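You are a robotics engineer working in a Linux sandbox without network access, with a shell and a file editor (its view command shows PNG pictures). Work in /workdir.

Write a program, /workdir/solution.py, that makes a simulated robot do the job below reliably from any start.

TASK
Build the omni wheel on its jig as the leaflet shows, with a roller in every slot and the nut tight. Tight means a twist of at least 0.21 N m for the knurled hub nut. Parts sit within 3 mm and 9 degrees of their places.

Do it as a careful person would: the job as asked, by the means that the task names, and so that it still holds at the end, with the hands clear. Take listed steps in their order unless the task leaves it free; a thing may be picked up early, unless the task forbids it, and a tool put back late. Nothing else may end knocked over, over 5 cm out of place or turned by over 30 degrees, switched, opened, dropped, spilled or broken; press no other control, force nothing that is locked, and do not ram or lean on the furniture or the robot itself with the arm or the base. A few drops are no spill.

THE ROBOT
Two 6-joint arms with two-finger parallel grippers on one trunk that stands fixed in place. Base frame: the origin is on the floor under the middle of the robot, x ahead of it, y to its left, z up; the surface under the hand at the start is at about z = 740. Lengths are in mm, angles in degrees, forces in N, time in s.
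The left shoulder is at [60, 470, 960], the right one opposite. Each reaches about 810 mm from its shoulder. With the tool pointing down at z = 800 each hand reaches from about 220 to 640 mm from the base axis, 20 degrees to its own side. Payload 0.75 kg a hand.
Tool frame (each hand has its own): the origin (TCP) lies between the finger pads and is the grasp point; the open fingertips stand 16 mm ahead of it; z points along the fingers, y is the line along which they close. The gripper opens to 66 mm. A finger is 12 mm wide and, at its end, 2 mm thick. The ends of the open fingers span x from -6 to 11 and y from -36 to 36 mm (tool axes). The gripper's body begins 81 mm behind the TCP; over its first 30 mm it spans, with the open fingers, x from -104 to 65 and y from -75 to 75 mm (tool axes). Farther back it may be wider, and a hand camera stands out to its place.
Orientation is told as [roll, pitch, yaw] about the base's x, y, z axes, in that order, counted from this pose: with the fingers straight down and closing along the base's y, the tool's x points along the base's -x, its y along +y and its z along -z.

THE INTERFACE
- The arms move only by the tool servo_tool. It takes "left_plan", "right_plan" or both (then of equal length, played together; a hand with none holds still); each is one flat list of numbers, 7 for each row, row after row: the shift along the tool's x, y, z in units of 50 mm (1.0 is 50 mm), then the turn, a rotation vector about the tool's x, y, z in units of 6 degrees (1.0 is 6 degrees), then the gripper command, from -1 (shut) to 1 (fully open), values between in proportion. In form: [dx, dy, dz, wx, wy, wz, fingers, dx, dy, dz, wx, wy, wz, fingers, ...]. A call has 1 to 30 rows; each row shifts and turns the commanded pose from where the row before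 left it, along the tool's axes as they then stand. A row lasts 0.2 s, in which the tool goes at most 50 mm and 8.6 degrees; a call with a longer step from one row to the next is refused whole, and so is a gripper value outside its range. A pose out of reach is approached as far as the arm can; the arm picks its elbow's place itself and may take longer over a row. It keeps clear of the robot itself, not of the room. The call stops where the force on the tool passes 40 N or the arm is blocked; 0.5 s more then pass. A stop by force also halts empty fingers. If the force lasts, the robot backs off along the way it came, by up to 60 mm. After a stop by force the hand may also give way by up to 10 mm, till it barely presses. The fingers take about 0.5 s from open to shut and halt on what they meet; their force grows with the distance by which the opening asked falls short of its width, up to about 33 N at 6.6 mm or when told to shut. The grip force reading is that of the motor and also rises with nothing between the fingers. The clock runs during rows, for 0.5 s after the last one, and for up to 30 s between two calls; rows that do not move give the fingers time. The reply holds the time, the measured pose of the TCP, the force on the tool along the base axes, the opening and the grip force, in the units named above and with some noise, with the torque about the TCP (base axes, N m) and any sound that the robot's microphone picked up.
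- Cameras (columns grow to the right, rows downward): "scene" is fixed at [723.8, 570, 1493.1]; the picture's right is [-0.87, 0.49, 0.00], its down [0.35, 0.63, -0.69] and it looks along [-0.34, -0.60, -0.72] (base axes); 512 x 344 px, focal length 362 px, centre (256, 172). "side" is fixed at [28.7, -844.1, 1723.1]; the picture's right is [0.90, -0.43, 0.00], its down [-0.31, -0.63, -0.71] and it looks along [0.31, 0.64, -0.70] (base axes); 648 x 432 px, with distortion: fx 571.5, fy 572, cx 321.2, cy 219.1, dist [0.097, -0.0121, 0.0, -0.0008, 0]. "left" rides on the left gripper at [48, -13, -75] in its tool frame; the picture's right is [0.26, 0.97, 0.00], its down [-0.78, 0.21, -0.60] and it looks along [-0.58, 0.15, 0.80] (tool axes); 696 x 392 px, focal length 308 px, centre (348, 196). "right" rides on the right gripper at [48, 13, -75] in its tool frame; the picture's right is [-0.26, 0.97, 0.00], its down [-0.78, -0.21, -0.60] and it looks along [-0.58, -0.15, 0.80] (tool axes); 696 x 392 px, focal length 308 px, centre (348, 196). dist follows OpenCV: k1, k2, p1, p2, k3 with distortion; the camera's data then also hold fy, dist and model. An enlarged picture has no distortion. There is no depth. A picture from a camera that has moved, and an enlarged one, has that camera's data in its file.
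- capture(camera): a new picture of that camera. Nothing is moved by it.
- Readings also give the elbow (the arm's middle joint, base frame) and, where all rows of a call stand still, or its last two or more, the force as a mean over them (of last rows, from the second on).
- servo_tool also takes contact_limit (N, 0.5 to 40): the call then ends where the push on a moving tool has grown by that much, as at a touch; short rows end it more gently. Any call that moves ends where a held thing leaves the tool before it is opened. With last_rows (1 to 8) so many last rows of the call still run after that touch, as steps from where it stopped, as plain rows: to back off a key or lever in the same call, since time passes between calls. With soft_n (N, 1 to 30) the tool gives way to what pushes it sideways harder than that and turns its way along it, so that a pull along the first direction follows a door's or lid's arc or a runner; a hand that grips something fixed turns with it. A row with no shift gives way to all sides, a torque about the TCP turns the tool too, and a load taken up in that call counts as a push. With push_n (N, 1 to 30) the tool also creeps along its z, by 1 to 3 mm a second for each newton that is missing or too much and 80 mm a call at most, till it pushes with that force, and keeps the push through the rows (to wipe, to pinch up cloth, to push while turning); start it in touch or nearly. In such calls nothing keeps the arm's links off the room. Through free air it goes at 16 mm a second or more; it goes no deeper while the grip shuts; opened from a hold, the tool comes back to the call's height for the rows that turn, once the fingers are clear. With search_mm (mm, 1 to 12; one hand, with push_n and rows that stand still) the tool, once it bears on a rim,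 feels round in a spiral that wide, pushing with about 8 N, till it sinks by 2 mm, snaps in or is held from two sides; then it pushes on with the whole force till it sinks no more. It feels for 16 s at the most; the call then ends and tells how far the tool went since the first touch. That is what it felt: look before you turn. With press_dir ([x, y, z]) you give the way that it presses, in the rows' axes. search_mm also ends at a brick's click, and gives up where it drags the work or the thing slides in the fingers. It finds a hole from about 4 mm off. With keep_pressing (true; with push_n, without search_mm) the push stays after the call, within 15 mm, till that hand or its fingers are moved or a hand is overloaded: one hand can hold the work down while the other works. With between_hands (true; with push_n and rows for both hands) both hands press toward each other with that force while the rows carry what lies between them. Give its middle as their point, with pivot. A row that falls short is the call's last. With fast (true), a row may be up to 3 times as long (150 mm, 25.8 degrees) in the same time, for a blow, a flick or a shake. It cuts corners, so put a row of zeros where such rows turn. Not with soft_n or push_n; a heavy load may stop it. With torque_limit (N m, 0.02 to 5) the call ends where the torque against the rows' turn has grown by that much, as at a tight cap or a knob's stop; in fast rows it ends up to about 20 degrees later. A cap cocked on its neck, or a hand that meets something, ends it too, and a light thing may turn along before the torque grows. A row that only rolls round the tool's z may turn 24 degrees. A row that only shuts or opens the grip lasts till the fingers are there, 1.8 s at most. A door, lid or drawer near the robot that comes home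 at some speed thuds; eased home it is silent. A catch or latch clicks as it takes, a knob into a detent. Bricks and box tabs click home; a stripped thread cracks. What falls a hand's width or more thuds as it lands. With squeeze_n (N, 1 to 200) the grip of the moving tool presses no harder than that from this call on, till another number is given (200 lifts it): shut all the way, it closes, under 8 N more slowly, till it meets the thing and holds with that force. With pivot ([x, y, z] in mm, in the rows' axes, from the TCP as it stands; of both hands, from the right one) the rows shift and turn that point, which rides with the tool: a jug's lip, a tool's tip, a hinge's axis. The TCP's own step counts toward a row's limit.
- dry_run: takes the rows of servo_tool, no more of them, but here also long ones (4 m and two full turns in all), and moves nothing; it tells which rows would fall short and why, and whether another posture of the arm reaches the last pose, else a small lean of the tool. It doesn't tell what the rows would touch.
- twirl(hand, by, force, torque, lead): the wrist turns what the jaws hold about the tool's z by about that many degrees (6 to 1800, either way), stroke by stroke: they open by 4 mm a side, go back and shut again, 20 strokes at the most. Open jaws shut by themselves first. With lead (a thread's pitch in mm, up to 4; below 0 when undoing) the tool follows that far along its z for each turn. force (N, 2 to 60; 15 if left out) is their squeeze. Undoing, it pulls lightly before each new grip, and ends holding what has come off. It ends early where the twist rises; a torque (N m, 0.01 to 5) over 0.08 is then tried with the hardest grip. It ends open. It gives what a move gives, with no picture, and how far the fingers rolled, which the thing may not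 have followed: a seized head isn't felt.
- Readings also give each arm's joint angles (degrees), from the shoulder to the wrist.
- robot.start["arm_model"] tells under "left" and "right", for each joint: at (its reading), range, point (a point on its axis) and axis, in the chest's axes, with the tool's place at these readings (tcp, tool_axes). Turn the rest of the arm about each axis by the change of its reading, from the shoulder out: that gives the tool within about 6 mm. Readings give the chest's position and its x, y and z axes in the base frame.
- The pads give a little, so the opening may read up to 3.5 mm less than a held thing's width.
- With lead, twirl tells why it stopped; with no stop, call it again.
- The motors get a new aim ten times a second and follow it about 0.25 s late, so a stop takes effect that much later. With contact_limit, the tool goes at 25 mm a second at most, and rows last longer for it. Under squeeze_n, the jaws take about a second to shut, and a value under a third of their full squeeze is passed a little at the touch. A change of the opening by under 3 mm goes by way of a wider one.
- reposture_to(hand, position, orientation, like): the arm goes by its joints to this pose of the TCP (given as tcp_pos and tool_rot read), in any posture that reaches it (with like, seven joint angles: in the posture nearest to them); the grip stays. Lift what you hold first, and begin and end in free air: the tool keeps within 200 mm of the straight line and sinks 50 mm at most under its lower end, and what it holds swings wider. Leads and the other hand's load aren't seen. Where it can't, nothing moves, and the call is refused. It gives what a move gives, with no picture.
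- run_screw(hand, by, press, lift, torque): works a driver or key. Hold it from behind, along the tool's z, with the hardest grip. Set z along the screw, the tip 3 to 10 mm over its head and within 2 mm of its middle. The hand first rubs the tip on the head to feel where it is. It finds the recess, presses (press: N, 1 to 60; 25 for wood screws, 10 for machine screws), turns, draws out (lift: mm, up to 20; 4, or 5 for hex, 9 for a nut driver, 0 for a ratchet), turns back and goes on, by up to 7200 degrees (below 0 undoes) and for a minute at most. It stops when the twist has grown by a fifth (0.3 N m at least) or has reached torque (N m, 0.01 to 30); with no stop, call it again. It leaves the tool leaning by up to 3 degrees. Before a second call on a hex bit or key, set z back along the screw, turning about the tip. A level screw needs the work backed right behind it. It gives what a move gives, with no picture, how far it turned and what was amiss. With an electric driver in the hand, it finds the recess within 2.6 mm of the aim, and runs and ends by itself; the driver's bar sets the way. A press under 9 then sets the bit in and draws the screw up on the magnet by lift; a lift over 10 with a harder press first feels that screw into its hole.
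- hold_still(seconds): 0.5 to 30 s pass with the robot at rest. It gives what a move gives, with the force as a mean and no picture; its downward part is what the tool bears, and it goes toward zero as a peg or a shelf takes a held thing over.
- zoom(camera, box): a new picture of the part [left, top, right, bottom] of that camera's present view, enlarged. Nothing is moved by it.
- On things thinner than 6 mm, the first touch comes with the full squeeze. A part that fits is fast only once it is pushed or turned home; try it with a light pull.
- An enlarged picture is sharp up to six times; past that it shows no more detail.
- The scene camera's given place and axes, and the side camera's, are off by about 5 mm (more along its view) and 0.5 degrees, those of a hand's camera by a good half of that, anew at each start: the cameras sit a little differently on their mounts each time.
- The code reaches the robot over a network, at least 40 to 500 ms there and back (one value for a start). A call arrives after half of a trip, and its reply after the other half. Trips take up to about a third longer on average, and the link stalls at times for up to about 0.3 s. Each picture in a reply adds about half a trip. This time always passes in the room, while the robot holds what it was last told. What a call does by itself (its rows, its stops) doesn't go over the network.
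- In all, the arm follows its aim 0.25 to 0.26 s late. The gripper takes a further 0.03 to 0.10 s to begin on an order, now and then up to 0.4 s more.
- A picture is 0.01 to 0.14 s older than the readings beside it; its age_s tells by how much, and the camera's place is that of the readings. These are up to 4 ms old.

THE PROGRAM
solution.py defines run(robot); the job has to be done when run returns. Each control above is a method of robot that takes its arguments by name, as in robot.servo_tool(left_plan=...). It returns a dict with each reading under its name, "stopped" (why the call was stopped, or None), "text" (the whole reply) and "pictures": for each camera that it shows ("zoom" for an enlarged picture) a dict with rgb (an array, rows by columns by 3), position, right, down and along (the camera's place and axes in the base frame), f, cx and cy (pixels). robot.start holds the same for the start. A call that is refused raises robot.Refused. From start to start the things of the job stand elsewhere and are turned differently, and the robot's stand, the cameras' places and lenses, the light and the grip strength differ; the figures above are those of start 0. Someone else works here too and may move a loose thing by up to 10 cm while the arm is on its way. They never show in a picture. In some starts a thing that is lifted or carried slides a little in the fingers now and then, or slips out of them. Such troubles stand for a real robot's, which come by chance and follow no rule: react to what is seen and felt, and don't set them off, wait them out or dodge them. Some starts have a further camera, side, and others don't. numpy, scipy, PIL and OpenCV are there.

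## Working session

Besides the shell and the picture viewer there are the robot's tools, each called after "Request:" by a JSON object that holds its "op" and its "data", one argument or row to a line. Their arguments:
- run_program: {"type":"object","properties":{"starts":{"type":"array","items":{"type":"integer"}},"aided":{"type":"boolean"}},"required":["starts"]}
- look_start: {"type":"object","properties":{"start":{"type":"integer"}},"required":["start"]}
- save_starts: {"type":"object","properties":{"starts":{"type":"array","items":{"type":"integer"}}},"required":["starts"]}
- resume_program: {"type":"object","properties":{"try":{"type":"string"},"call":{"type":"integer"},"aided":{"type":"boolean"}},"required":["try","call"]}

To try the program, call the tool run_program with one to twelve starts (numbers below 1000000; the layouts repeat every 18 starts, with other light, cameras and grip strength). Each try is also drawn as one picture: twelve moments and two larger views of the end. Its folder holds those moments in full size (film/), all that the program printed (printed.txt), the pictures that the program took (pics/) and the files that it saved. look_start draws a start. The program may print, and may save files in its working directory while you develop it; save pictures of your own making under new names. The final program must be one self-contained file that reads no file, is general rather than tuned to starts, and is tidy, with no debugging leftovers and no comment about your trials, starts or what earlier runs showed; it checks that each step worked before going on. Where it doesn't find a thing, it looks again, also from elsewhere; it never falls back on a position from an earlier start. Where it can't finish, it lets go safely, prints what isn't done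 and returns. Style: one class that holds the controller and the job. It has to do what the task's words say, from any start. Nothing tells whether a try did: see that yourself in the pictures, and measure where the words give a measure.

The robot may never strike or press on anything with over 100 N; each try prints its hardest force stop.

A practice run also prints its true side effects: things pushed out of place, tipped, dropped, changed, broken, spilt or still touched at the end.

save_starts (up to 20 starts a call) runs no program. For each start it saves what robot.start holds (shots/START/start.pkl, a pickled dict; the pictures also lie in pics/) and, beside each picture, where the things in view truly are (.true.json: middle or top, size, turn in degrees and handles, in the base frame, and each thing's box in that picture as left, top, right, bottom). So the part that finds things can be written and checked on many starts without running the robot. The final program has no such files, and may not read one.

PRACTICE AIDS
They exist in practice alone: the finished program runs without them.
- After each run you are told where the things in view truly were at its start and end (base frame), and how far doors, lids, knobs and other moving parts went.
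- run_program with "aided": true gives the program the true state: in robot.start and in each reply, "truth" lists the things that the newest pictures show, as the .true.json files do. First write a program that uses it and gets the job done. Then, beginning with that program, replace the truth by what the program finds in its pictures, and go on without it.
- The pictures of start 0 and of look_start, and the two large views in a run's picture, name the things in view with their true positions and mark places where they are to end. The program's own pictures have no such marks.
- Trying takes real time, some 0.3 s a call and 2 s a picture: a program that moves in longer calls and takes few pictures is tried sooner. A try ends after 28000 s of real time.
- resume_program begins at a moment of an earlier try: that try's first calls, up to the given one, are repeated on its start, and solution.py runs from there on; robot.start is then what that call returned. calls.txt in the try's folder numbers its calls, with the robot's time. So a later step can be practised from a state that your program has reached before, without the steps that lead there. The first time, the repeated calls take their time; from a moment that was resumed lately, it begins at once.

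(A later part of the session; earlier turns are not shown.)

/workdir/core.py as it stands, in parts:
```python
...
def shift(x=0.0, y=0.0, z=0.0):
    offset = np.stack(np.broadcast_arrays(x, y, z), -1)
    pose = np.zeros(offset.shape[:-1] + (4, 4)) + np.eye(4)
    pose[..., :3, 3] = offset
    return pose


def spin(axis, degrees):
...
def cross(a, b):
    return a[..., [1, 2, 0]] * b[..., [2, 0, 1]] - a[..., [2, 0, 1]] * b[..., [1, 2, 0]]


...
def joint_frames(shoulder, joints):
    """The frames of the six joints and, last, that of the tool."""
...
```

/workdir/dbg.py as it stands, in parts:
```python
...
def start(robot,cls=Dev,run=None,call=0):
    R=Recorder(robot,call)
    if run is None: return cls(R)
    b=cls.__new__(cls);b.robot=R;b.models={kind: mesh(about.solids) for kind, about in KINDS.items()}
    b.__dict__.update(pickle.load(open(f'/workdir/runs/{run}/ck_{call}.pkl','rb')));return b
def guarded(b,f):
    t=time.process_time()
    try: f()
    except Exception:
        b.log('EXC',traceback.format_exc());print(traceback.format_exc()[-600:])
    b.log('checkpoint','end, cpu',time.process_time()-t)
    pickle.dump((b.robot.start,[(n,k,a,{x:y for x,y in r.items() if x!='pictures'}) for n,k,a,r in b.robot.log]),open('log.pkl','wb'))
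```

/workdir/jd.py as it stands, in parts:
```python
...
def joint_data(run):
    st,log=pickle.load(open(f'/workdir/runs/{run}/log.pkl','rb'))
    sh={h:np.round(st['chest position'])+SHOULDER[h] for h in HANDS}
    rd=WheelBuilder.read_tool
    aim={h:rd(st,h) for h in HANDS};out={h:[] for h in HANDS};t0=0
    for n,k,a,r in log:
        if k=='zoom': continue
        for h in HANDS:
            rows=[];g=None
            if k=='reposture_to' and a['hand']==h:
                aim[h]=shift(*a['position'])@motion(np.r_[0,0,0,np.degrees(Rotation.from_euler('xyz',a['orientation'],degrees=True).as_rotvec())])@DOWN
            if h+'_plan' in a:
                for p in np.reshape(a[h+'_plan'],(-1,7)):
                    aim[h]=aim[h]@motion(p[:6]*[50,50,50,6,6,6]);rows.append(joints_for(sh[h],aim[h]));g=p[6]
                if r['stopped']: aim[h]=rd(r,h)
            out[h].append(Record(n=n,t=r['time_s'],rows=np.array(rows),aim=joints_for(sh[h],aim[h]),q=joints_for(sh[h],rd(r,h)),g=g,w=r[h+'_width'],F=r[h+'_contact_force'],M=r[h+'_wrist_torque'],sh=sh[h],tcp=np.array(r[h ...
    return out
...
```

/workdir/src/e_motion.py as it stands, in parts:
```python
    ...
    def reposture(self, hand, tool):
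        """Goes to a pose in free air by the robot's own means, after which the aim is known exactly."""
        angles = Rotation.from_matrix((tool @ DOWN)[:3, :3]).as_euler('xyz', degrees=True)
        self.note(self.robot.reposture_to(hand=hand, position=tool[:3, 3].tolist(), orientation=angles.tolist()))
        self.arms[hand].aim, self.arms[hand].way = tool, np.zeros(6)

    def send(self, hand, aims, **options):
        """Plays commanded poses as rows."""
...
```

```bash
cd /workdir && sed -i "s/q=joints_for(sh\[h\],rd(r,h)),/qi=joints_for(sh[h],rd(r,h)),q=np.array(r[h+'_joint angles'])[[0,1,3,4,5,6]]*([1]*6 if h=='right' else [-1,1,1,-1,1,-1]),/" jd.py && python3 jd.py 016_start1 right 66 119 | sed 's/\(dq.*\) A-q/\1 A-q/' ; python3 - <<'EOF'
from jd import *
for run in ('016_start1','016_start9','016_start0'):
  for h in HANDS:
    d=joint_data(run)[h];e=np.array([c.qi-c.q for c in d]);print(run,h,e.mean(0),e.std(0))
EOF
```

```text
67  2  2.9 dA   0.81   1.69  -2.28   0.32  -0.35   0.26  dq   0.10   1.10  -0.90   0.20  -0.90  -0.10  A-q   0.37  -0.58  -1.10   0.56  -0.03  -0.18 28.9
68  2  1.1 dA   0.10  -0.12   0.27  -0.16  -0.21   0.01  dq   0.20   0.00   0.00   0.00  -0.40   0.00  A-q   0.27  -0.69  -0.83   0.40   0.16  -0.17 28.9
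69  2  1.2 dA  -0.64  -0.08   0.89  -0.01  -0.00   0.03  dq  -0.10   0.00   0.10   0.40   0.20   0.00  A-q  -0.27  -0.77  -0.04  -0.01  -0.04  -0.14 28.8
70  2  1.2 dA  -0.06   0.02   0.02   0.23   0.06  -0.14  dq   0.00   0.00   0.00   0.00   0.10   0.00  A-q  -0.33  -0.74  -0.02   0.22  -0.08  -0.28 28.8
71  3  1.3 dA  -0.01   0.39   0.02   0.17  -0.44  -0.25  dq   0.00   0.10  -0.10   0.00   0.10   0.00  A-q  -0.34  -0.45   0.10   0.39  -0.62  -0.53 28.8
72  2  1.2 dA   0.01  -0.45  -0.97  -0.58   0.91   0.93  dq   0.00   0.00  -0.40  -0.70   0.80   0.50  A-q  -0.33  -0.90  -0.47   0.51  -0.51  -0.10 28.9
75  2  2.9 dA  -0.20  -2.81   3.81   2.85  -3.19  -3.45  dq  -0.20  -0.90   3.30   2.50  -2.90  -2.80  A-q  -0.33  -2.81   0.04   0.86  -0.80  -0.75 28.9
76  2  1.2 dA   0.02   0.05  -0.98  -0.32   0.25   0.43  dq  -0.10  -0.30   0.30   0.30  -0.20  -0.30  A-q  -0.21  -2.47  -1.24   0.24  -0.34  -0.02 28.9
77  2  1.2 dA  -0.01  -0.09   0.19   0.22  -0.27  -0.25  dq   0.00  -0.10  -0.80  -0.10   0.20   0.10  A-q  -0.22  -2.46  -0.25   0.56  -0.81  -0.37 28.8
78  2  1.1 dA  -0.01   2.00   0.37  -0.03   0.22   0.07  dq   0.00   0.30   0.60   0.20  -0.30   0.00  A-q  -0.23  -0.76  -0.48   0.33  -0.29  -0.30 28.8
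79  2  1.2 dA  -0.02  -1.87  -0.45   0.17  -0.20  -0.10  dq   0.00  -0.10   0.20   0.30  -0.30  -0.20  A-q  -0.25  -2.53  -1.13   0.20  -0.19  -0.21 28.8
80  2  1.2 dA  -0.01  -0.15   0.25   0.17  -0.23  -0.14  dq   0.00   0.00   0.00   0.00   0.00   0.00  A-q  -0.25  -2.68  -0.88   0.37  -0.42  -0.34 28.8
81  2  1.2 dA   0.01  -0.05   0.01  -0.00   0.00  -0.00  dq   0.00   0.00  -0.50   0.00   0.50   0.00  A-q  -0.24  -2.73  -0.37   0.37  -0.92  -0.35 28.8
82  2  1.3 dA  -0.02   1.98   0.28  -0.01   0.31  -0.01  dq   0.00   0.00   1.00   0.30  -1.20  -0.20  A-q  -0.26  -0.75  -1.09   0.05   0.59  -0.16 28.8
83  2  1.1 dA   0.00  -0.07   0.88   0.51  -1.09  -0.59  dq   0.00   0.00   0.00   0.20   0.00  -0.30  A-q  -0.26  -0.82  -0.21   0.37  -0.50  -0.44 28.8
84  6  2.0 dA  -1.61   5.23 -10.86   3.66  10.09  -9.33  dq  -1.70   5.30 -10.50   3.90   9.90  -9.30  A-q  -0.17  -0.89  -0.56   0.13  -0.32  -0.47 28.6
85 18  4.4 dA  14.33  -1.52   3.11 -62.13  -3.17  99.00  dq  13.70  -2.00   4.20 -62.00  -3.90 109.10  A-q   0.46  -0.42  -1.65   0.00   0.42   0.12 28.6
86  2  1.3 dA   0.00   0.00   0.00   0.00   0.00   0.00  dq   0.10   0.10  -0.30   0.10   0.20   0.00  A-q   0.36  -0.52  -1.35  -0.10   0.22   0.12 38.9
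87 14  3.6 dA -14.04   2.54  -6.43  58.95   6.70 -99.00  dq -13.30   2.80  -6.90  58.70   6.90 -106.60  A-q  -0.38  -0.78  -0.88   0.15   0.02  -0.08 38.9
90  2  3.1 dA   0.82  -3.01   2.64  -0.67  -2.00   1.54  dq   0.10  -1.10   1.80  -0.70  -1.90   1.10  A-q   0.35  -2.69  -0.04   0.18  -0.08   0.36 38.9
91  2  1.2 dA  -0.65   1.91  -0.17   0.22   0.41  -0.06  dq   0.00  -0.10   0.70   0.10   0.30   0.00  A-q  -0.30  -0.68  -0.91   0.31   0.04   0.30 38.9
92  2  1.2 dA  -0.02  -2.00  -0.28   0.14  -0.43  -0.10  dq   0.00   0.00  -1.10   0.10   0.10   0.30  A-q  -0.32  -2.68  -0.09   0.35  -0.49  -0.11 38.9
93  4  2.2 dA   0.00   0.00   0.00   0.00   0.00   0.00  dq   0.00   0.00  -0.10  -0.40   0.10   0.20  A-q  -0.32  -2.68   0.01   0.75  -0.59  -0.31 28.3
94 18  4.5 dA  13.95   2.08  -0.46 -56.01   0.29  99.00  dq  13.00   0.10   0.30 -55.00  -0.30 102.50  A-q   0.63  -0.69  -0.75  -0.26   0.00   0.68 28.3
95  2  1.4 dA   0.00   0.00  -0.00   0.00   0.00  -0.00  dq   0.20   0.80  -0.30  -0.20  -0.10   0.40  A-q   0.43  -1.49  -0.45  -0.06   0.10   0.28 38.8
96 14  3.5 dA -13.89   0.48  -0.51  55.90   0.67 -99.00  dq -13.10  -0.40   0.10  55.20   0.80 -103.10  A-q  -0.36  -0.62  -1.06   0.64  -0.03  -0.58 38.8
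99  2  3.2 dA   0.07  -2.51   1.63  -0.47  -1.07   1.30  dq   0.00   0.00   0.00  -0.40  -0.70   0.80  A-q  -0.29  -3.12   0.57   0.57  -0.40  -0.08 38.8
100  2  1.1 dA  -0.19  -0.66   1.55   1.19  -0.91  -1.71  dq  -0.20  -0.60   1.20   1.10  -0.60  -1.00  A-q  -0.28  -3.18   0.92   0.66  -0.71  -0.79 38.8
101  4  2.2 dA  -0.00   0.00  -0.00  -0.00   0.00   0.00  dq   0.00  -0.20   0.20   0.00  -0.10  -0.20  A-q  -0.28  -2.98   0.72   0.66  -0.61  -0.59 29.3
102 18  4.4 dA  13.97   2.88  -2.83 -56.03   1.69  99.00  dq  13.30   1.10  -2.00 -55.10   1.60 102.80  A-q   0.39  -1.20  -0.11  -0.27  -0.52   0.57 29.3
103  2  1.3 dA   0.00  -0.00   0.00   0.00   0.00   0.00  dq   0.00   0.00   0.00  -0.10  -0.10   0.30  A-q   0.39  -1.20  -0.11  -0.17  -0.42   0.27 38.3
104 14  3.6 dA -13.91  -0.38   0.85  55.87  -0.51 -99.00  dq -13.10  -0.90   1.60  55.30  -0.90 -103.30  A-q  -0.42  -0.69  -0.86   0.39  -0.03  -0.20 38.3
107  2  2.8 dA   0.07  -2.55   2.03  -0.71  -1.28   1.27  dq  -0.10   0.00   0.60  -0.70  -0.50   0.90  A-q  -0.25  -3.24   0.57   0.38  -0.81   0.17 38.3
108  2  1.2 dA   0.00   0.28  -1.34   0.15   0.57   0.17  dq   0.00  -0.10  -1.00   0.10   0.60   0.20  A-q  -0.24  -2.86   0.23   0.43  -0.85   0.14 38.3
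109  2  1.1 dA  -0.03  -0.71   2.41   0.56  -1.35  -0.96  dq   0.00  -0.60   2.10   0.50  -1.70  -0.30  A-q  -0.27  -2.97   0.54   0.49  -0.50  -0.52 38.3
110  4  2.2 dA   0.00   0.00   0.00   0.00   0.00   0.00  dq   0.00  -0.40   0.50   0.10  -0.10  -0.30  A-q  -0.27  -2.57   0.04   0.39  -0.40  -0.22 28.9
111 18  4.4 dA  13.94   3.71  -4.44 -55.79   3.10  99.00  dq  13.20   1.50  -2.90 -55.10   2.30 102.80  A-q   0.47  -0.36  -1.50  -0.30   0.40   0.71 28.9
112  2  1.4 dA  -0.00   0.00  -0.00   0.00   0.00  -0.00  dq   0.20   0.20  -0.30  -0.30   0.40   0.60  A-q   0.27  -0.56  -1.20   0.00  -0.00   0.11 37.9
113 14  3.6 dA -13.97  -1.99   4.03  55.67  -3.05 -99.00  dq -13.60  -1.60   3.40  55.60  -2.90 -103.40  A-q  -0.10  -0.95  -0.58   0.07  -0.15   0.01 37.9
114  2  1.2 dA   0.65  -1.70  -0.22   0.13   0.11  -0.17  dq   0.20  -0.50   0.30   0.00  -0.30   0.00  A-q   0.35  -2.15  -1.09   0.20   0.26  -0.17 37.9
115  2  1.3 dA  -0.64   1.61   1.02  -0.18  -0.34  -0.15  dq   0.00   0.00   1.20  -0.10  -0.60  -0.50  A-q  -0.29  -0.54  -1.27   0.13   0.52   0.19 37.9
116  2  1.2 dA   0.04  -2.06   0.03   0.26  -0.61  -0.26  dq   0.00  -0.20  -0.40   0.00   0.00   0.00  A-q  -0.25  -2.40  -0.84   0.39  -0.10  -0.07 37.9
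117  4  3.0 dA  -0.00   0.00  -0.00  -0.00   0.00   0.00  dq   0.00  -0.80   0.20   0.20  -0.30  -0.10  A-q  -0.25  -1.60  -1.04   0.19   0.20   0.03 9.4
118 18  4.4 dA  13.92   3.08  -2.72 -55.56   2.25  99.00  dq  13.40   1.40  -2.40 -55.80   1.80 103.80  A-q   0.27   0.08  -1.36   0.43   0.65  -0.17 9.4
119  2  1.4 dA   0.00   0.00   0.00   0.00   0.00   0.00  dq   0.00   0.40  -0.50   0.00   0.70   0.00  A-q   0.27  -0.32  -0.86   0.43  -0.05  -0.17 38.2
016_start1 right [ 0.   -0.07  0.11  0.01 -0.06  0.04] [0.03 0.06 0.12 0.08 0.09 0.08]
016_start1 left [-0.01 -0.03  0.12 -0.15 -0.05  0.1 ] [0.02 0.04 0.04 0.05 0.04 0.07]
016_start9 right [ 0.   -0.06  0.1   0.01 -0.04  0.03] [0.03 0.05 0.09 0.07 0.08 0.08]
016_start9 left [ 0.   -0.07  0.09 -0.03 -0.04 -0.01] [0.03 0.04 0.08 0.07 0.07 0.07]
016_start0 right [ 0.01 -0.06  0.1   0.03 -0.05  0.02] [0.03 0.04 0.08 0.09 0.08 0.09]
016_start0 left [-0.01 -0.06  0.1  -0.02 -0.05 -0.03] [0.03 0.04 0.07 0.08 0.06 0.08]
```

```bash
cd /workdir && cat > solution.py <<'EOF'
import sys,os;sys.path.insert(0,'/workdir')
from dbg import *
def run(robot):
    b=start(robot);h='right';arm=b.arms[h];k=int(os.getcwd()[-1])
    def go():
        q0=np.array([38,58,36,20,50,-30.]) if k!=2 else np.array([38,48,60,20,40,-30.])
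        q0[1]-=12
        T=joint_frames(arm.shoulder,q0)[-1]
        b.reposture(h,T)
        rad=np.array([np.cos(np.radians(38)),np.sin(np.radians(38)),0]);tan=cross(np.array([0,0,1.]),rad)
        def step(M,n,rows=1):
            for i in range(n): b.send(h,[M(arm.aim)]*rows)
        if k==0:
            step(lambda A:A@spin('z',1),1);step(lambda A:A@spin('z',0.1),10)
            step(lambda A:shift(*4*tan)@A,1);step(lambda A:shift(*0.2*tan)@A,10)
        for sgn in (-1,1):
            step(lambda A:shift(*sgn*3*rad)@A,1);step(lambda A:A,2);step(lambda A:shift(*sgn*0.15*rad)@A,10)
        for rep in range(2):
          for dz in (-20,20):
            step(lambda A:shift(z=dz)@A,1);step(lambda A:A,2)
            for i in range(2):
                A=arm.aim;b.send(h,[A@spin('z',2),A])
        for dz in (-20,20):
            A=arm.aim;b.send(h,[shift(z=dz*(i+1)/8)@A for i in range(8)]);step(lambda A:A,1)
            A=arm.aim;b.send(h,[A@spin('z',2),A])
    guarded(b,go)
EOF
```

```text
(no output)
```

Request:
{"op": "run_program", "data": {
  "starts": [0,2],
  "aided": true
}}

```text
start 0: the program ran to its end; ended at 68 s after 75 calls; force stops 0; side effects: none; picture: runs/017_start0/film.png
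truly, at the start (base frame, mm): hexagon hub middle [530.0, -151.0, 773.0], turned -61.0 degrees; slotted plate middle [632.0, 239.0, 748.0], turned -87.0 degrees; spoked plate middle [648.0, -215.0, 750.0], turned -104.0 degrees; clamp collar middle [387.0, 38.0, 744.0], turned -128.0 degrees; rubber roller middle [393.0, 314.0, 756.0], turned -130.0 degrees; rubber roller middle [363.0, 277.0, 756.0], turned -130.0 degrees; rubber roller middle [332.0, 240.0, 756.0], turned -130.0 degrees; rubber roller middle [437.0, 278.0, 756.0], turned -130.0 degrees; rubber roller middle [406.0, 241.0, 756.0], turned -130.0 degrees; rubber roller middle [375.0, 204.0, 756.0], turned -130.0 degrees; rubber roller middle [445.0, -241.0, 756.0], turned -116.0 degrees; rubber roller middle [424.0, -285.0, 756.0], turned -116.0 degrees; rubber roller middle [403.0, -328.0, 756.0], turned -116.0 degrees; rubber roller middle [495.0, -266.0, 756.0], turned -116.0 degrees; rubber roller middle [474.0, -309.0, 756.0], turned -116.0 degrees; rubber roller middle [454.0, -352.0, 756.0], turned -116.0 degrees
truly, at the end (base frame, mm): hexagon hub middle [530.0, -151.0, 773.0], turned -61.0 degrees; slotted plate middle [632.0, 239.0, 748.0], turned -87.0 degrees; spoked plate middle [648.0, -215.0, 750.0], turned -104.0 degrees; clamp collar middle [387.0, 38.0, 744.0], turned -128.0 degrees; rubber roller middle [393.0, 314.0, 756.0], turned -130.0 degrees; rubber roller middle [363.0, 277.0, 756.0], turned -130.0 degrees; rubber roller middle [332.0, 240.0, 756.0], turned -130.0 degrees; rubber roller middle [437.0, 278.0, 756.0], turned -130.0 degrees; rubber roller middle [406.0, 241.0, 756.0], turned -130.0 degrees; rubber roller middle [375.0, 204.0, 756.0], turned -130.0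 degrees; rubber roller middle [445.0, -241.0, 756.0], turned -116.0 degrees; rubber roller middle [424.0, -285.0, 756.0], turned -116.0 degrees; rubber roller middle [403.0, -328.0, 756.0], turned -116.0 degrees; rubber roller middle [495.0, -266.0, 756.0], turned -116.0 degrees; rubber roller middle [474.0, -309.0, 756.0], turned -116.0 degrees; rubber roller middle [454.0, -352.0, 756.0], turned -116.0 degrees

start 2: the program ran to its end; ended at 71 s after 53 calls; force stops 0; side effects: none; picture: runs/017_start2/film.png
truly, at the start (base frame, mm): hexagon hub middle [441.0, -31.0, 773.0], turned -80.0 degrees; slotted plate middle [631.0, 217.0, 748.0], turned -84.0 degrees; spoked plate middle [643.0, -184.0, 750.0], turned -97.0 degrees; clamp collar middle [415.0, 30.0, 744.0], turned -108.0 degrees; rubber roller middle [431.0, 313.0, 756.0], turned -109.0 degrees; rubber roller middle [416.0, 267.0, 756.0], turned -109.0 degrees; rubber roller middle [401.0, 222.0, 756.0], turned -109.0 degrees; rubber roller middle [484.0, 295.0, 756.0], turned -109.0 degrees; rubber roller middle [469.0, 249.0, 756.0], turned -109.0 degrees; rubber roller middle [454.0, 204.0, 756.0], turned -109.0 degrees; rubber roller middle [391.0, -257.0, 756.0], turned -67.0 degrees; rubber roller middle [410.0, -301.0, 756.0], turned -67.0 degrees; rubber roller middle [428.0, -345.0, 756.0], turned -67.0 degrees; rubber roller middle [442.0, -235.0, 756.0], turned -67.0 degrees; rubber roller middle [461.0, -279.0, 756.0], turned -67.0 degrees; rubber roller middle [480.0, -323.0, 756.0], turned -67.0 degrees
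truly, at the end (base frame, mm): hexagon hub middle [441.0, -31.0, 773.0], turned -80.0 degrees; slotted plate middle [631.0, 217.0, 748.0], turned -84.0 degrees; spoked plate middle [643.0, -184.0, 750.0], turned -97.0 degrees; clamp collar middle [415.0, 30.0, 744.0], turned -108.0 degrees; rubber roller middle [431.0, 313.0, 756.0], turned -109.0 degrees; rubber roller middle [416.0, 267.0, 756.0], turned -109.0 degrees; rubber roller middle [401.0, 222.0, 756.0], turned -109.0 degrees; rubber roller middle [484.0, 295.0, 756.0], turned -109.0 degrees; rubber roller middle [469.0, 249.0, 756.0], turned -109.0 degrees; rubber roller middle [454.0, 204.0, 756.0], turned -109.0 degrees; rubber roller middle [391.0, -257.0, 756.0], turned -67.0 degrees; rubber roller middle [410.0, -301.0, 756.0], turned -67.0 degrees; rubber roller middle [428.0, -345.0, 756.0], turned -67.0 degrees; rubber roller middle [442.0, -235.0, 756.0], turned -67.0 degrees; rubber roller middle [461.0, -279.0, 756.0], turned -67.0 degrees; rubber roller middle [480.0, -323.0, 756.0], turned -67.0 degrees
```

```bash
cd /workdir && python3 jd.py 017_start0 right 2 99 | cut -c1-160
```

```text
2  1  0.8 dA  -0.00  -0.00   0.00   0.00  -0.00   1.00  dq  -0.10   0.30  -0.40   0.60  -0.50  -0.10  A-q  -0.30  -1.00  -0.40   0.00  -0.40   0.60 66.0
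3  1  0.8 dA   0.00   0.00   0.00  -0.00   0.00   0.10  dq   0.00   0.00  -0.10  -0.30   0.10   0.90  A-q  -0.30  -1.00  -0.30   0.30  -0.50  -0.20 66.0
4  1  0.9 dA  -0.00  -0.00   0.00   0.00  -0.00   0.10  dq   0.00   0.00   0.00   0.00   0.00   0.00  A-q  -0.30  -1.00  -0.30   0.30  -0.50  -0.10 66.0
5  1  0.8 dA  -0.00  -0.00   0.00   0.00  -0.00   0.10  dq   0.00   0.00   0.00   0.00   0.00   0.00  A-q  -0.30  -1.00  -0.30   0.30  -0.50  -0.00 66.0
6  1  0.8 dA   0.00   0.00  -0.00  -0.00   0.00   0.10  dq  -0.10   0.10  -0.10   0.00   0.00   0.00  A-q  -0.20  -1.10  -0.20   0.30  -0.50   0.10 66.0
7  1  0.8 dA   0.00   0.00   0.00   0.00   0.00   0.10  dq   0.00   0.00   0.00   0.00   0.00   0.00  A-q  -0.20  -1.10  -0.20   0.30  -0.50   0.20 66.0
8  1  0.9 dA   0.00   0.00  -0.00  -0.00   0.00   0.10  dq   0.00   0.00   0.00   0.00   0.00   0.00  A-q  -0.20  -1.10  -0.20   0.30  -0.50   0.30 66.0
9  1  0.8 dA  -0.00  -0.00   0.00   0.00  -0.00   0.10  dq   0.00   0.00   0.00   0.00   0.10   0.00  A-q  -0.20  -1.10  -0.20   0.30  -0.60   0.40 66.0
10  1  0.8 dA   0.00   0.00  -0.00  -0.00   0.00   0.10  dq   0.00   0.00   0.00   0.00   0.00   0.00  A-q  -0.20  -1.10  -0.20   0.30  -0.60   0.50 66.0
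11  1  0.9 dA   0.00   0.00  -0.00  -0.00   0.00   0.10  dq   0.00   0.00   0.00   0.00   0.00   0.00  A-q  -0.20  -1.10  -0.20   0.30  -0.60   0.60 66.0
12  1  0.8 dA   0.00   0.00   0.00  -0.00   0.00   0.10  dq   0.00   0.00   0.00   0.00   0.00   0.00  A-q  -0.20  -1.10  -0.20   0.30  -0.60   0.70 66.0
13  1  0.8 dA   0.41   0.01  -0.01  -0.38  -0.13   0.51  dq   0.00   0.10   0.30   0.10  -0.50   0.50  A-q   0.21  -1.19  -0.51  -0.18  -0.23   0.71 66.0
14  1  0.8 dA   0.02   0.00  -0.00  -0.02  -0.01   0.03  dq   0.00   0.00   0.20   0.00  -0.20   0.00  A-q   0.23  -1.19  -0.71  -0.20  -0.04   0.73 66.0
15  1  0.8 dA   0.02   0.00  -0.00  -0.02  -0.01   0.03  dq   0.00   0.00   0.00   0.00   0.00   0.00  A-q   0.25  -1.19  -0.71  -0.22  -0.05   0.76 66.0
16  1  0.8 dA   0.02   0.00  -0.00  -0.02  -0.01   0.03  dq   0.00   0.00   0.00   0.00   0.00   0.10  A-q   0.28  -1.19  -0.72  -0.24  -0.05   0.68 66.0
17  1  0.9 dA   0.02   0.00  -0.00  -0.02  -0.01   0.03  dq   0.00   0.00  -0.10   0.00  -0.10   0.00  A-q   0.30  -1.19  -0.62  -0.26   0.04   0.71 66.0
18  1  0.8 dA   0.02   0.00  -0.00  -0.02  -0.01   0.03  dq   0.00   0.00   0.10   0.00   0.00   0.00  A-q   0.32  -1.19  -0.72  -0.28   0.04   0.73 66.0
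19  1  0.8 dA   0.02   0.00  -0.00  -0.02  -0.01   0.03  dq   0.00   0.00   0.00   0.00   0.00   0.00  A-q   0.34  -1.19  -0.72  -0.30   0.03   0.76 66.0
20  1  0.8 dA   0.02   0.00  -0.00  -0.02  -0.01   0.03  dq   0.00   0.00   0.00   0.00   0.00   0.00  A-q   0.36  -1.19  -0.72  -0.32   0.02   0.78 66.0
21  1  0.9 dA   0.02   0.00  -0.00  -0.02  -0.01   0.03  dq   0.10   0.00   0.00   0.00   0.00   0.00  A-q   0.28  -1.19  -0.72  -0.34   0.02   0.81 66.0
22  1  0.8 dA   0.02   0.00  -0.00  -0.02  -0.01   0.03  dq   0.00   0.00   0.00   0.00   0.00   0.00  A-q   0.30  -1.19  -0.73  -0.36   0.01   0.84 66.0
23  1  0.8 dA   0.02   0.00  -0.00  -0.02  -0.01   0.03  dq   0.00   0.00   0.10   0.00  -0.10   0.10  A-q   0.32  -1.19  -0.83  -0.38   0.10   0.76 66.0
24  1  0.8 dA   0.00  -1.28   2.38   0.31  -1.04  -0.48  dq   0.00  -0.10   2.20   0.10  -1.00   0.00  A-q   0.32  -2.36  -0.65  -0.16   0.07   0.28 66.0
25  1  0.8 dA   0.00   0.00  -0.00  -0.00   0.00   0.00  dq   0.10  -0.10   0.00  -0.20   0.00   0.00  A-q   0.22  -2.26  -0.65   0.04   0.07   0.28 66.0
26  1  0.8 dA   0.00   0.00   0.00   0.00   0.00   0.00  dq   0.00   0.00   0.10   0.00   0.00   0.00  A-q   0.22  -2.26  -0.75   0.04   0.07   0.28 66.0
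27  1  0.8 dA   0.00  -0.06   0.11   0.02  -0.05  -0.02  dq   0.00  -0.10   0.00  -0.10   0.00   0.00  A-q   0.22  -2.22  -0.64   0.15   0.02   0.26 66.0
28  1  0.8 dA   0.00  -0.06   0.11   0.02  -0.05  -0.02  dq   0.00   0.00   0.10   0.00  -0.10   0.00  A-q   0.22  -2.29  -0.63   0.17   0.07   0.23 66.0
29  1  0.8 dA   0.00  -0.06   0.11   0.02  -0.05  -0.02  dq   0.00   0.00   0.00   0.00   0.00   0.10  A-q   0.22  -2.35  -0.51   0.18   0.02   0.11 66.0
30  1  0.9 dA   0.00  -0.06   0.11   0.02  -0.05  -0.02  dq   0.10  -0.10   0.10   0.00   0.00   0.00  A-q   0.12  -2.31  -0.50   0.20  -0.03   0.09 66.0
31  1  0.8 dA   0.00  -0.06   0.11   0.02  -0.05  -0.02  dq   0.00   0.00   0.00   0.00   0.00  -0.10  A-q   0.12  -2.37  -0.39   0.21  -0.07   0.16 66.0
32  1  0.8 dA   0.00  -0.06   0.11   0.02  -0.05  -0.02  dq   0.00  -0.20   0.50   0.00  -0.20   0.10  A-q   0.12  -2.23  -0.78   0.23   0.08   0.04 66.0
33  1  0.8 dA   0.00  -0.06   0.11   0.02  -0.05  -0.02  dq   0.00  -0.10   0.10   0.00   0.00   0.00  A-q   0.12  -2.19  -0.77   0.24   0.03   0.02 66.0
34  1  0.8 dA   0.00  -0.06   0.11   0.02  -0.05  -0.02  dq   0.00   0.00   0.00   0.00   0.00   0.00  A-q   0.12  -2.25  -0.66   0.26  -0.02  -0.00 66.0
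35  1  0.8 dA   0.00  -0.06   0.11   0.02  -0.05  -0.02  dq   0.00   0.00   0.20   0.00  -0.20   0.00  A-q   0.12  -2.31  -0.75   0.27   0.13  -0.03 66.0
36  1  0.8 dA   0.00  -0.06   0.11   0.02  -0.05  -0.02  dq   0.00  -0.10   0.10   0.00   0.00   0.00  A-q   0.12  -2.27  -0.74   0.29   0.09  -0.05 66.0
37  1  0.9 dA  -0.00   1.23  -2.27  -0.31   0.99   0.47  dq   0.00  -0.20  -1.50  -0.10   0.80   0.20  A-q   0.12  -0.84  -1.51   0.08   0.27   0.22 66.0
38  1  0.8 dA  -0.00  -0.00   0.00   0.00  -0.00  -0.00  dq   0.00   0.00  -0.20   0.00   0.00   0.00  A-q   0.12  -0.84  -1.31   0.08   0.27   0.22 66.0
39  1  0.8 dA  -0.00   0.00   0.00   0.00   0.00  -0.00  dq   0.00   0.00   0.00   0.00   0.00   0.00  A-q   0.12  -0.84  -1.31   0.08   0.27   0.22 66.0
40  1  0.8 dA  -0.00   0.06  -0.12  -0.02   0.05   0.02  dq   0.00   0.00   0.00   0.00   0.00   0.00  A-q   0.12  -0.77  -1.43   0.07   0.33   0.24 66.0
41  1  0.8 dA  -0.00   0.06  -0.12  -0.02   0.05   0.02  dq   0.00   0.00   0.00   0.00   0.00   0.00  A-q   0.12  -0.71  -1.55   0.05   0.38   0.26 66.0
42  1  0.8 dA  -0.00   0.06  -0.12  -0.02   0.05   0.02  dq   0.00   0.00  -0.10   0.00   0.00   0.00  A-q   0.12  -0.64  -1.57   0.04   0.43   0.29 66.0
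43  1  0.8 dA  -0.00   0.06  -0.12  -0.02   0.05   0.02  dq   0.00   0.10   0.00   0.00   0.00   0.00  A-q   0.12  -0.68  -1.69   0.02   0.48   0.31 66.0
44  1  0.9 dA  -0.00   0.07  -0.12  -0.02   0.05   0.02  dq   0.00  -0.10  -0.20   0.00   0.10   0.00  A-q   0.12  -0.52  -1.61   0.00   0.44   0.34 66.0
45  1  0.8 dA  -0.00   0.07  -0.12  -0.02   0.05   0.02  dq   0.00   0.00   0.00   0.00   0.00   0.00  A-q   0.12  -0.45  -1.73  -0.01   0.49   0.36 66.0
46  1  0.8 dA  -0.00   0.07  -0.12  -0.02   0.05   0.02  dq   0.00   0.30  -0.80   0.00   0.50   0.10  A-q   0.12  -0.68  -1.06  -0.03   0.04   0.29 66.0
47  1  0.8 dA  -0.00   0.07  -0.12  -0.02   0.05   0.02  dq   0.00   0.20  -0.30  -0.10   0.10   0.00  A-q   0.12  -0.82  -0.88   0.06  -0.00   0.31 66.0
48  1  0.9 dA  -0.00   0.07  -0.12  -0.02   0.05   0.02  dq   0.00   0.00   0.00   0.00   0.00   0.00  A-q   0.12  -0.75  -1.00   0.04   0.05   0.34 66.0
49  1  0.8 dA  -0.00   0.07  -0.12  -0.02   0.05   0.02  dq   0.00   0.00  -0.10   0.00   0.10   0.00  A-q   0.12  -0.69  -1.03   0.02   0.00   0.36 66.0
50  1  0.8 dA  -0.00  -0.82   5.36   1.42  -4.26  -2.11  dq   0.00   0.40   4.80   1.20  -4.20  -1.70  A-q   0.12  -1.90  -0.47   0.25  -0.06  -0.05 66.0
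51  1  0.8 dA  -0.00  -0.00   0.00   0.00  -0.00  -0.00  dq   0.00   0.00   0.30   0.10  -0.20  -0.10  A-q   0.12  -1.90  -0.77   0.15   0.14   0.05 66.0
52  1  0.8 dA  -0.00   0.00  -0.00   0.00   0.00  -0.00  dq   0.00   0.00   0.00   0.00   0.00   0.00  A-q   0.12  -1.90  -0.77   0.15   0.14   0.05 66.0
53  2  1.1 dA  -0.00  -0.00   0.00   0.00  -0.00  -0.00  dq   0.00  -0.10   0.10   0.40   0.10   0.10  A-q   0.12  -1.80  -0.87  -0.25   0.04  -0.05 66.0
54  2  1.0 dA  -0.00  -0.00   0.00   0.00  -0.00  -0.00  dq   0.00   0.00   0.00  -0.10  -0.10  -0.10  A-q   0.12  -1.80  -0.87  -0.15   0.14   0.05 66.0
55  1  0.8 dA  -0.00   0.82  -5.36  -1.42   4.26   2.11  dq   0.10  -0.30  -5.10  -1.60   4.20   2.00  A-q   0.02  -0.69  -1.13   0.02   0.20   0.16 66.0
56  1  0.8 dA   0.00  -0.00   0.00   0.00  -0.00  -0.00  dq   0.00   0.10  -0.50  -0.30   0.40   0.10  A-q   0.02  -0.79  -0.63   0.32  -0.20   0.06 66.0
57  1  0.8 dA  -0.00  -0.00   0.00   0.00  -0.00  -0.00  dq   0.00   0.00   0.00   0.00   0.00   0.00  A-q   0.02  -0.79  -0.63   0.32  -0.20   0.06 66.0
58  2  1.1 dA   0.00   0.00   0.00   0.00   0.00   0.00  dq   0.00   0.60  -1.00   0.00   0.80   0.70  A-q   0.02  -1.39   0.37   0.32  -1.00  -0.64 66.0
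59  2  1.0 dA  -0.00  -0.00   0.00   0.00  -0.00  -0.00  dq   0.00   0.10   1.30   0.20  -1.30  -0.50  A-q   0.02  -1.49  -0.93   0.12   0.30  -0.14 66.0
60  1  0.8 dA   0.00  -0.82   5.36   1.42  -4.26  -2.11  dq   0.00   0.20   4.90   1.30  -4.00  -2.00  A-q   0.02  -2.50  -0.47   0.25   0.04  -0.25 66.0
61  1  0.8 dA   0.00  -0.00   0.00   0.00  -0.00  -0.00  dq   0.00  -0.20   0.10   0.10  -0.10   0.00  A-q   0.02  -2.30  -0.57   0.15   0.14  -0.25 66.0
62  1  0.9 dA   0.00  -0.00   0.00  -0.00  -0.00   0.00  dq   0.00   0.00   0.00   0.00   0.00   0.00  A-q   0.02  -2.30  -0.57   0.15   0.14  -0.25 66.0
63  2  1.0 dA   0.00  -0.00   0.00   0.00  -0.00  -0.00  dq   0.00  -0.10   0.00  -0.10   0.30   0.00  A-q   0.02  -2.20  -0.57   0.25  -0.16  -0.25 66.0
64  2  1.0 dA   0.00   0.00  -0.00  -0.00   0.00   0.00  dq   0.00   0.10   0.10   0.20  -0.20  -0.40  A-q   0.02  -2.30  -0.67   0.05   0.04   0.15 66.0
65  1  0.8 dA   0.00   0.82  -5.36  -1.42   4.26   2.11  dq   0.00  -0.40  -3.90  -1.00   3.70   1.40  A-q   0.02  -1.09  -2.13  -0.38   0.60   0.86 66.0
66  1  0.8 dA  -0.00   0.00  -0.00   0.00   0.00   0.00  dq   0.00   0.00  -0.20  -0.10   0.10   0.10  A-q   0.02  -1.09  -1.93  -0.28   0.50   0.76 66.0
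67  1  0.9 dA  -0.00   0.00  -0.00   0.00   0.00  -0.00  dq   0.00   0.00   0.00   0.00   0.00   0.00  A-q   0.02  -1.09  -1.93  -0.28   0.50   0.76 66.0
68  2  1.0 dA  -0.00   0.00   0.00   0.00   0.00  -0.00  dq   0.00  -0.10  -1.00  -0.40   0.80   0.80  A-q   0.02  -0.99  -0.93   0.12  -0.30  -0.04 66.0
69  2  1.0 dA   0.00   0.00  -0.00  -0.00   0.00   0.00  dq   0.00   0.10  -0.40   0.10   0.20   0.20  A-q   0.02  -1.09  -0.53   0.02  -0.50  -0.24 66.0
70  8  2.3 dA   0.00  -0.82   5.36   1.42  -4.26  -2.11  dq   0.00   0.40   5.20   1.30  -4.60  -2.40  A-q   0.02  -2.30  -0.37   0.15  -0.16   0.05 66.0
71  1  0.8 dA   0.00   0.00   0.00  -0.00  -0.00   0.00  dq   0.00   0.00   0.10   0.00  -0.10   0.00  A-q   0.02  -2.30  -0.47   0.15  -0.06   0.05 66.0
72  2  1.2 dA  -0.00  -0.00   0.00   0.00  -0.00  -0.00  dq   0.00  -0.10   0.10   0.10  -0.10   0.20  A-q   0.02  -2.20  -0.57   0.05   0.04  -0.15 66.0
73  8  2.2 dA   0.00   0.82  -5.36  -1.42   4.26   2.11  dq   0.00  -0.40  -4.80  -1.40   4.40   1.80  A-q   0.02  -0.99  -1.13   0.02  -0.10   0.16 66.0
74  1  0.8 dA  -0.00   0.00  -0.00   0.00   0.00  -0.00  dq   0.00   0.00  -0.10   0.00   0.00   0.00  A-q   0.02  -0.99  -1.03   0.02  -0.10   0.16 66.0
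75  2  1.0 dA  -0.00  -0.00   0.00   0.00  -0.00  -0.00  dq   0.00   0.00   0.00   0.00   0.00   0.30  A-q   0.02  -0.99  -1.03   0.02  -0.10  -0.14 66.0
```

```bash
cd /workdir && ls && wc -l src/*.py && cat dev.py && cat ed.py && ls runs
```

```text
__pycache__
core.py
dbg.py
dev.py
ed.py
jd.py
kin.py
mont.py
nutexp.py
old
parts.py
pics
rep.py
rp
runs
shapefit.py
shots
solution.py
src
start0
t1.py
t10.py
t11.py
t12.py
t13.py
t2.py
t3.py
t4.py
t5.py
t6.py
t7.py
t8.py
t9.py
track.py
v
vis.py
  131 src/a_geometry.py
  200 src/b_models.py
  122 src/c_pictures.py
  375 src/d_filter.py
   98 src/e_motion.py
  111 src/f_plan.py
  190 src/g_job.py
 1227 total
"""development helpers: build core.py, overlays"""
import glob,sys,os,pickle,time
def build():
    s=''.join(open(f).read() for f in sorted(glob.glob('/workdir/src/*.py')))
    open('/workdir/core.py','w').write(s);return s
if __name__=='__main__': build()
A,B,C,D,E,F,G,H=['/workdir/src/'+x for x in 'a_geometry.py b_models.py c_pictures.py d_filter.py e_motion.py f_plan.py g_job.py h_run.py'.split()]
def sub(f,a,b,n=1):
    s=open(f).read();assert s.count(a)>=1,(f,a);open(f,'w').write(s.replace(a,b) if n==0 else s.replace(a,b,n))
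def between(f,a,b,new):
    s=open(f).read();i=s.index(a);j=s.index(b,i) if b else len(s);open(f,'w').write(s[:i]+new+s[j:])
002_start0
003_start0
004_start0
005_start0
006_start0
007_start1
007_start10
007_start4
008_start1
008_start10
008_start4
009_start1
010_start18
010_start20
010_start23
010_start27
011_start18
012_start18
012_start19
013_start0
014_start0
015_start0
015_start2
015_start9
016_start0
016_start1
016_start9
017_start0
017_start2
```

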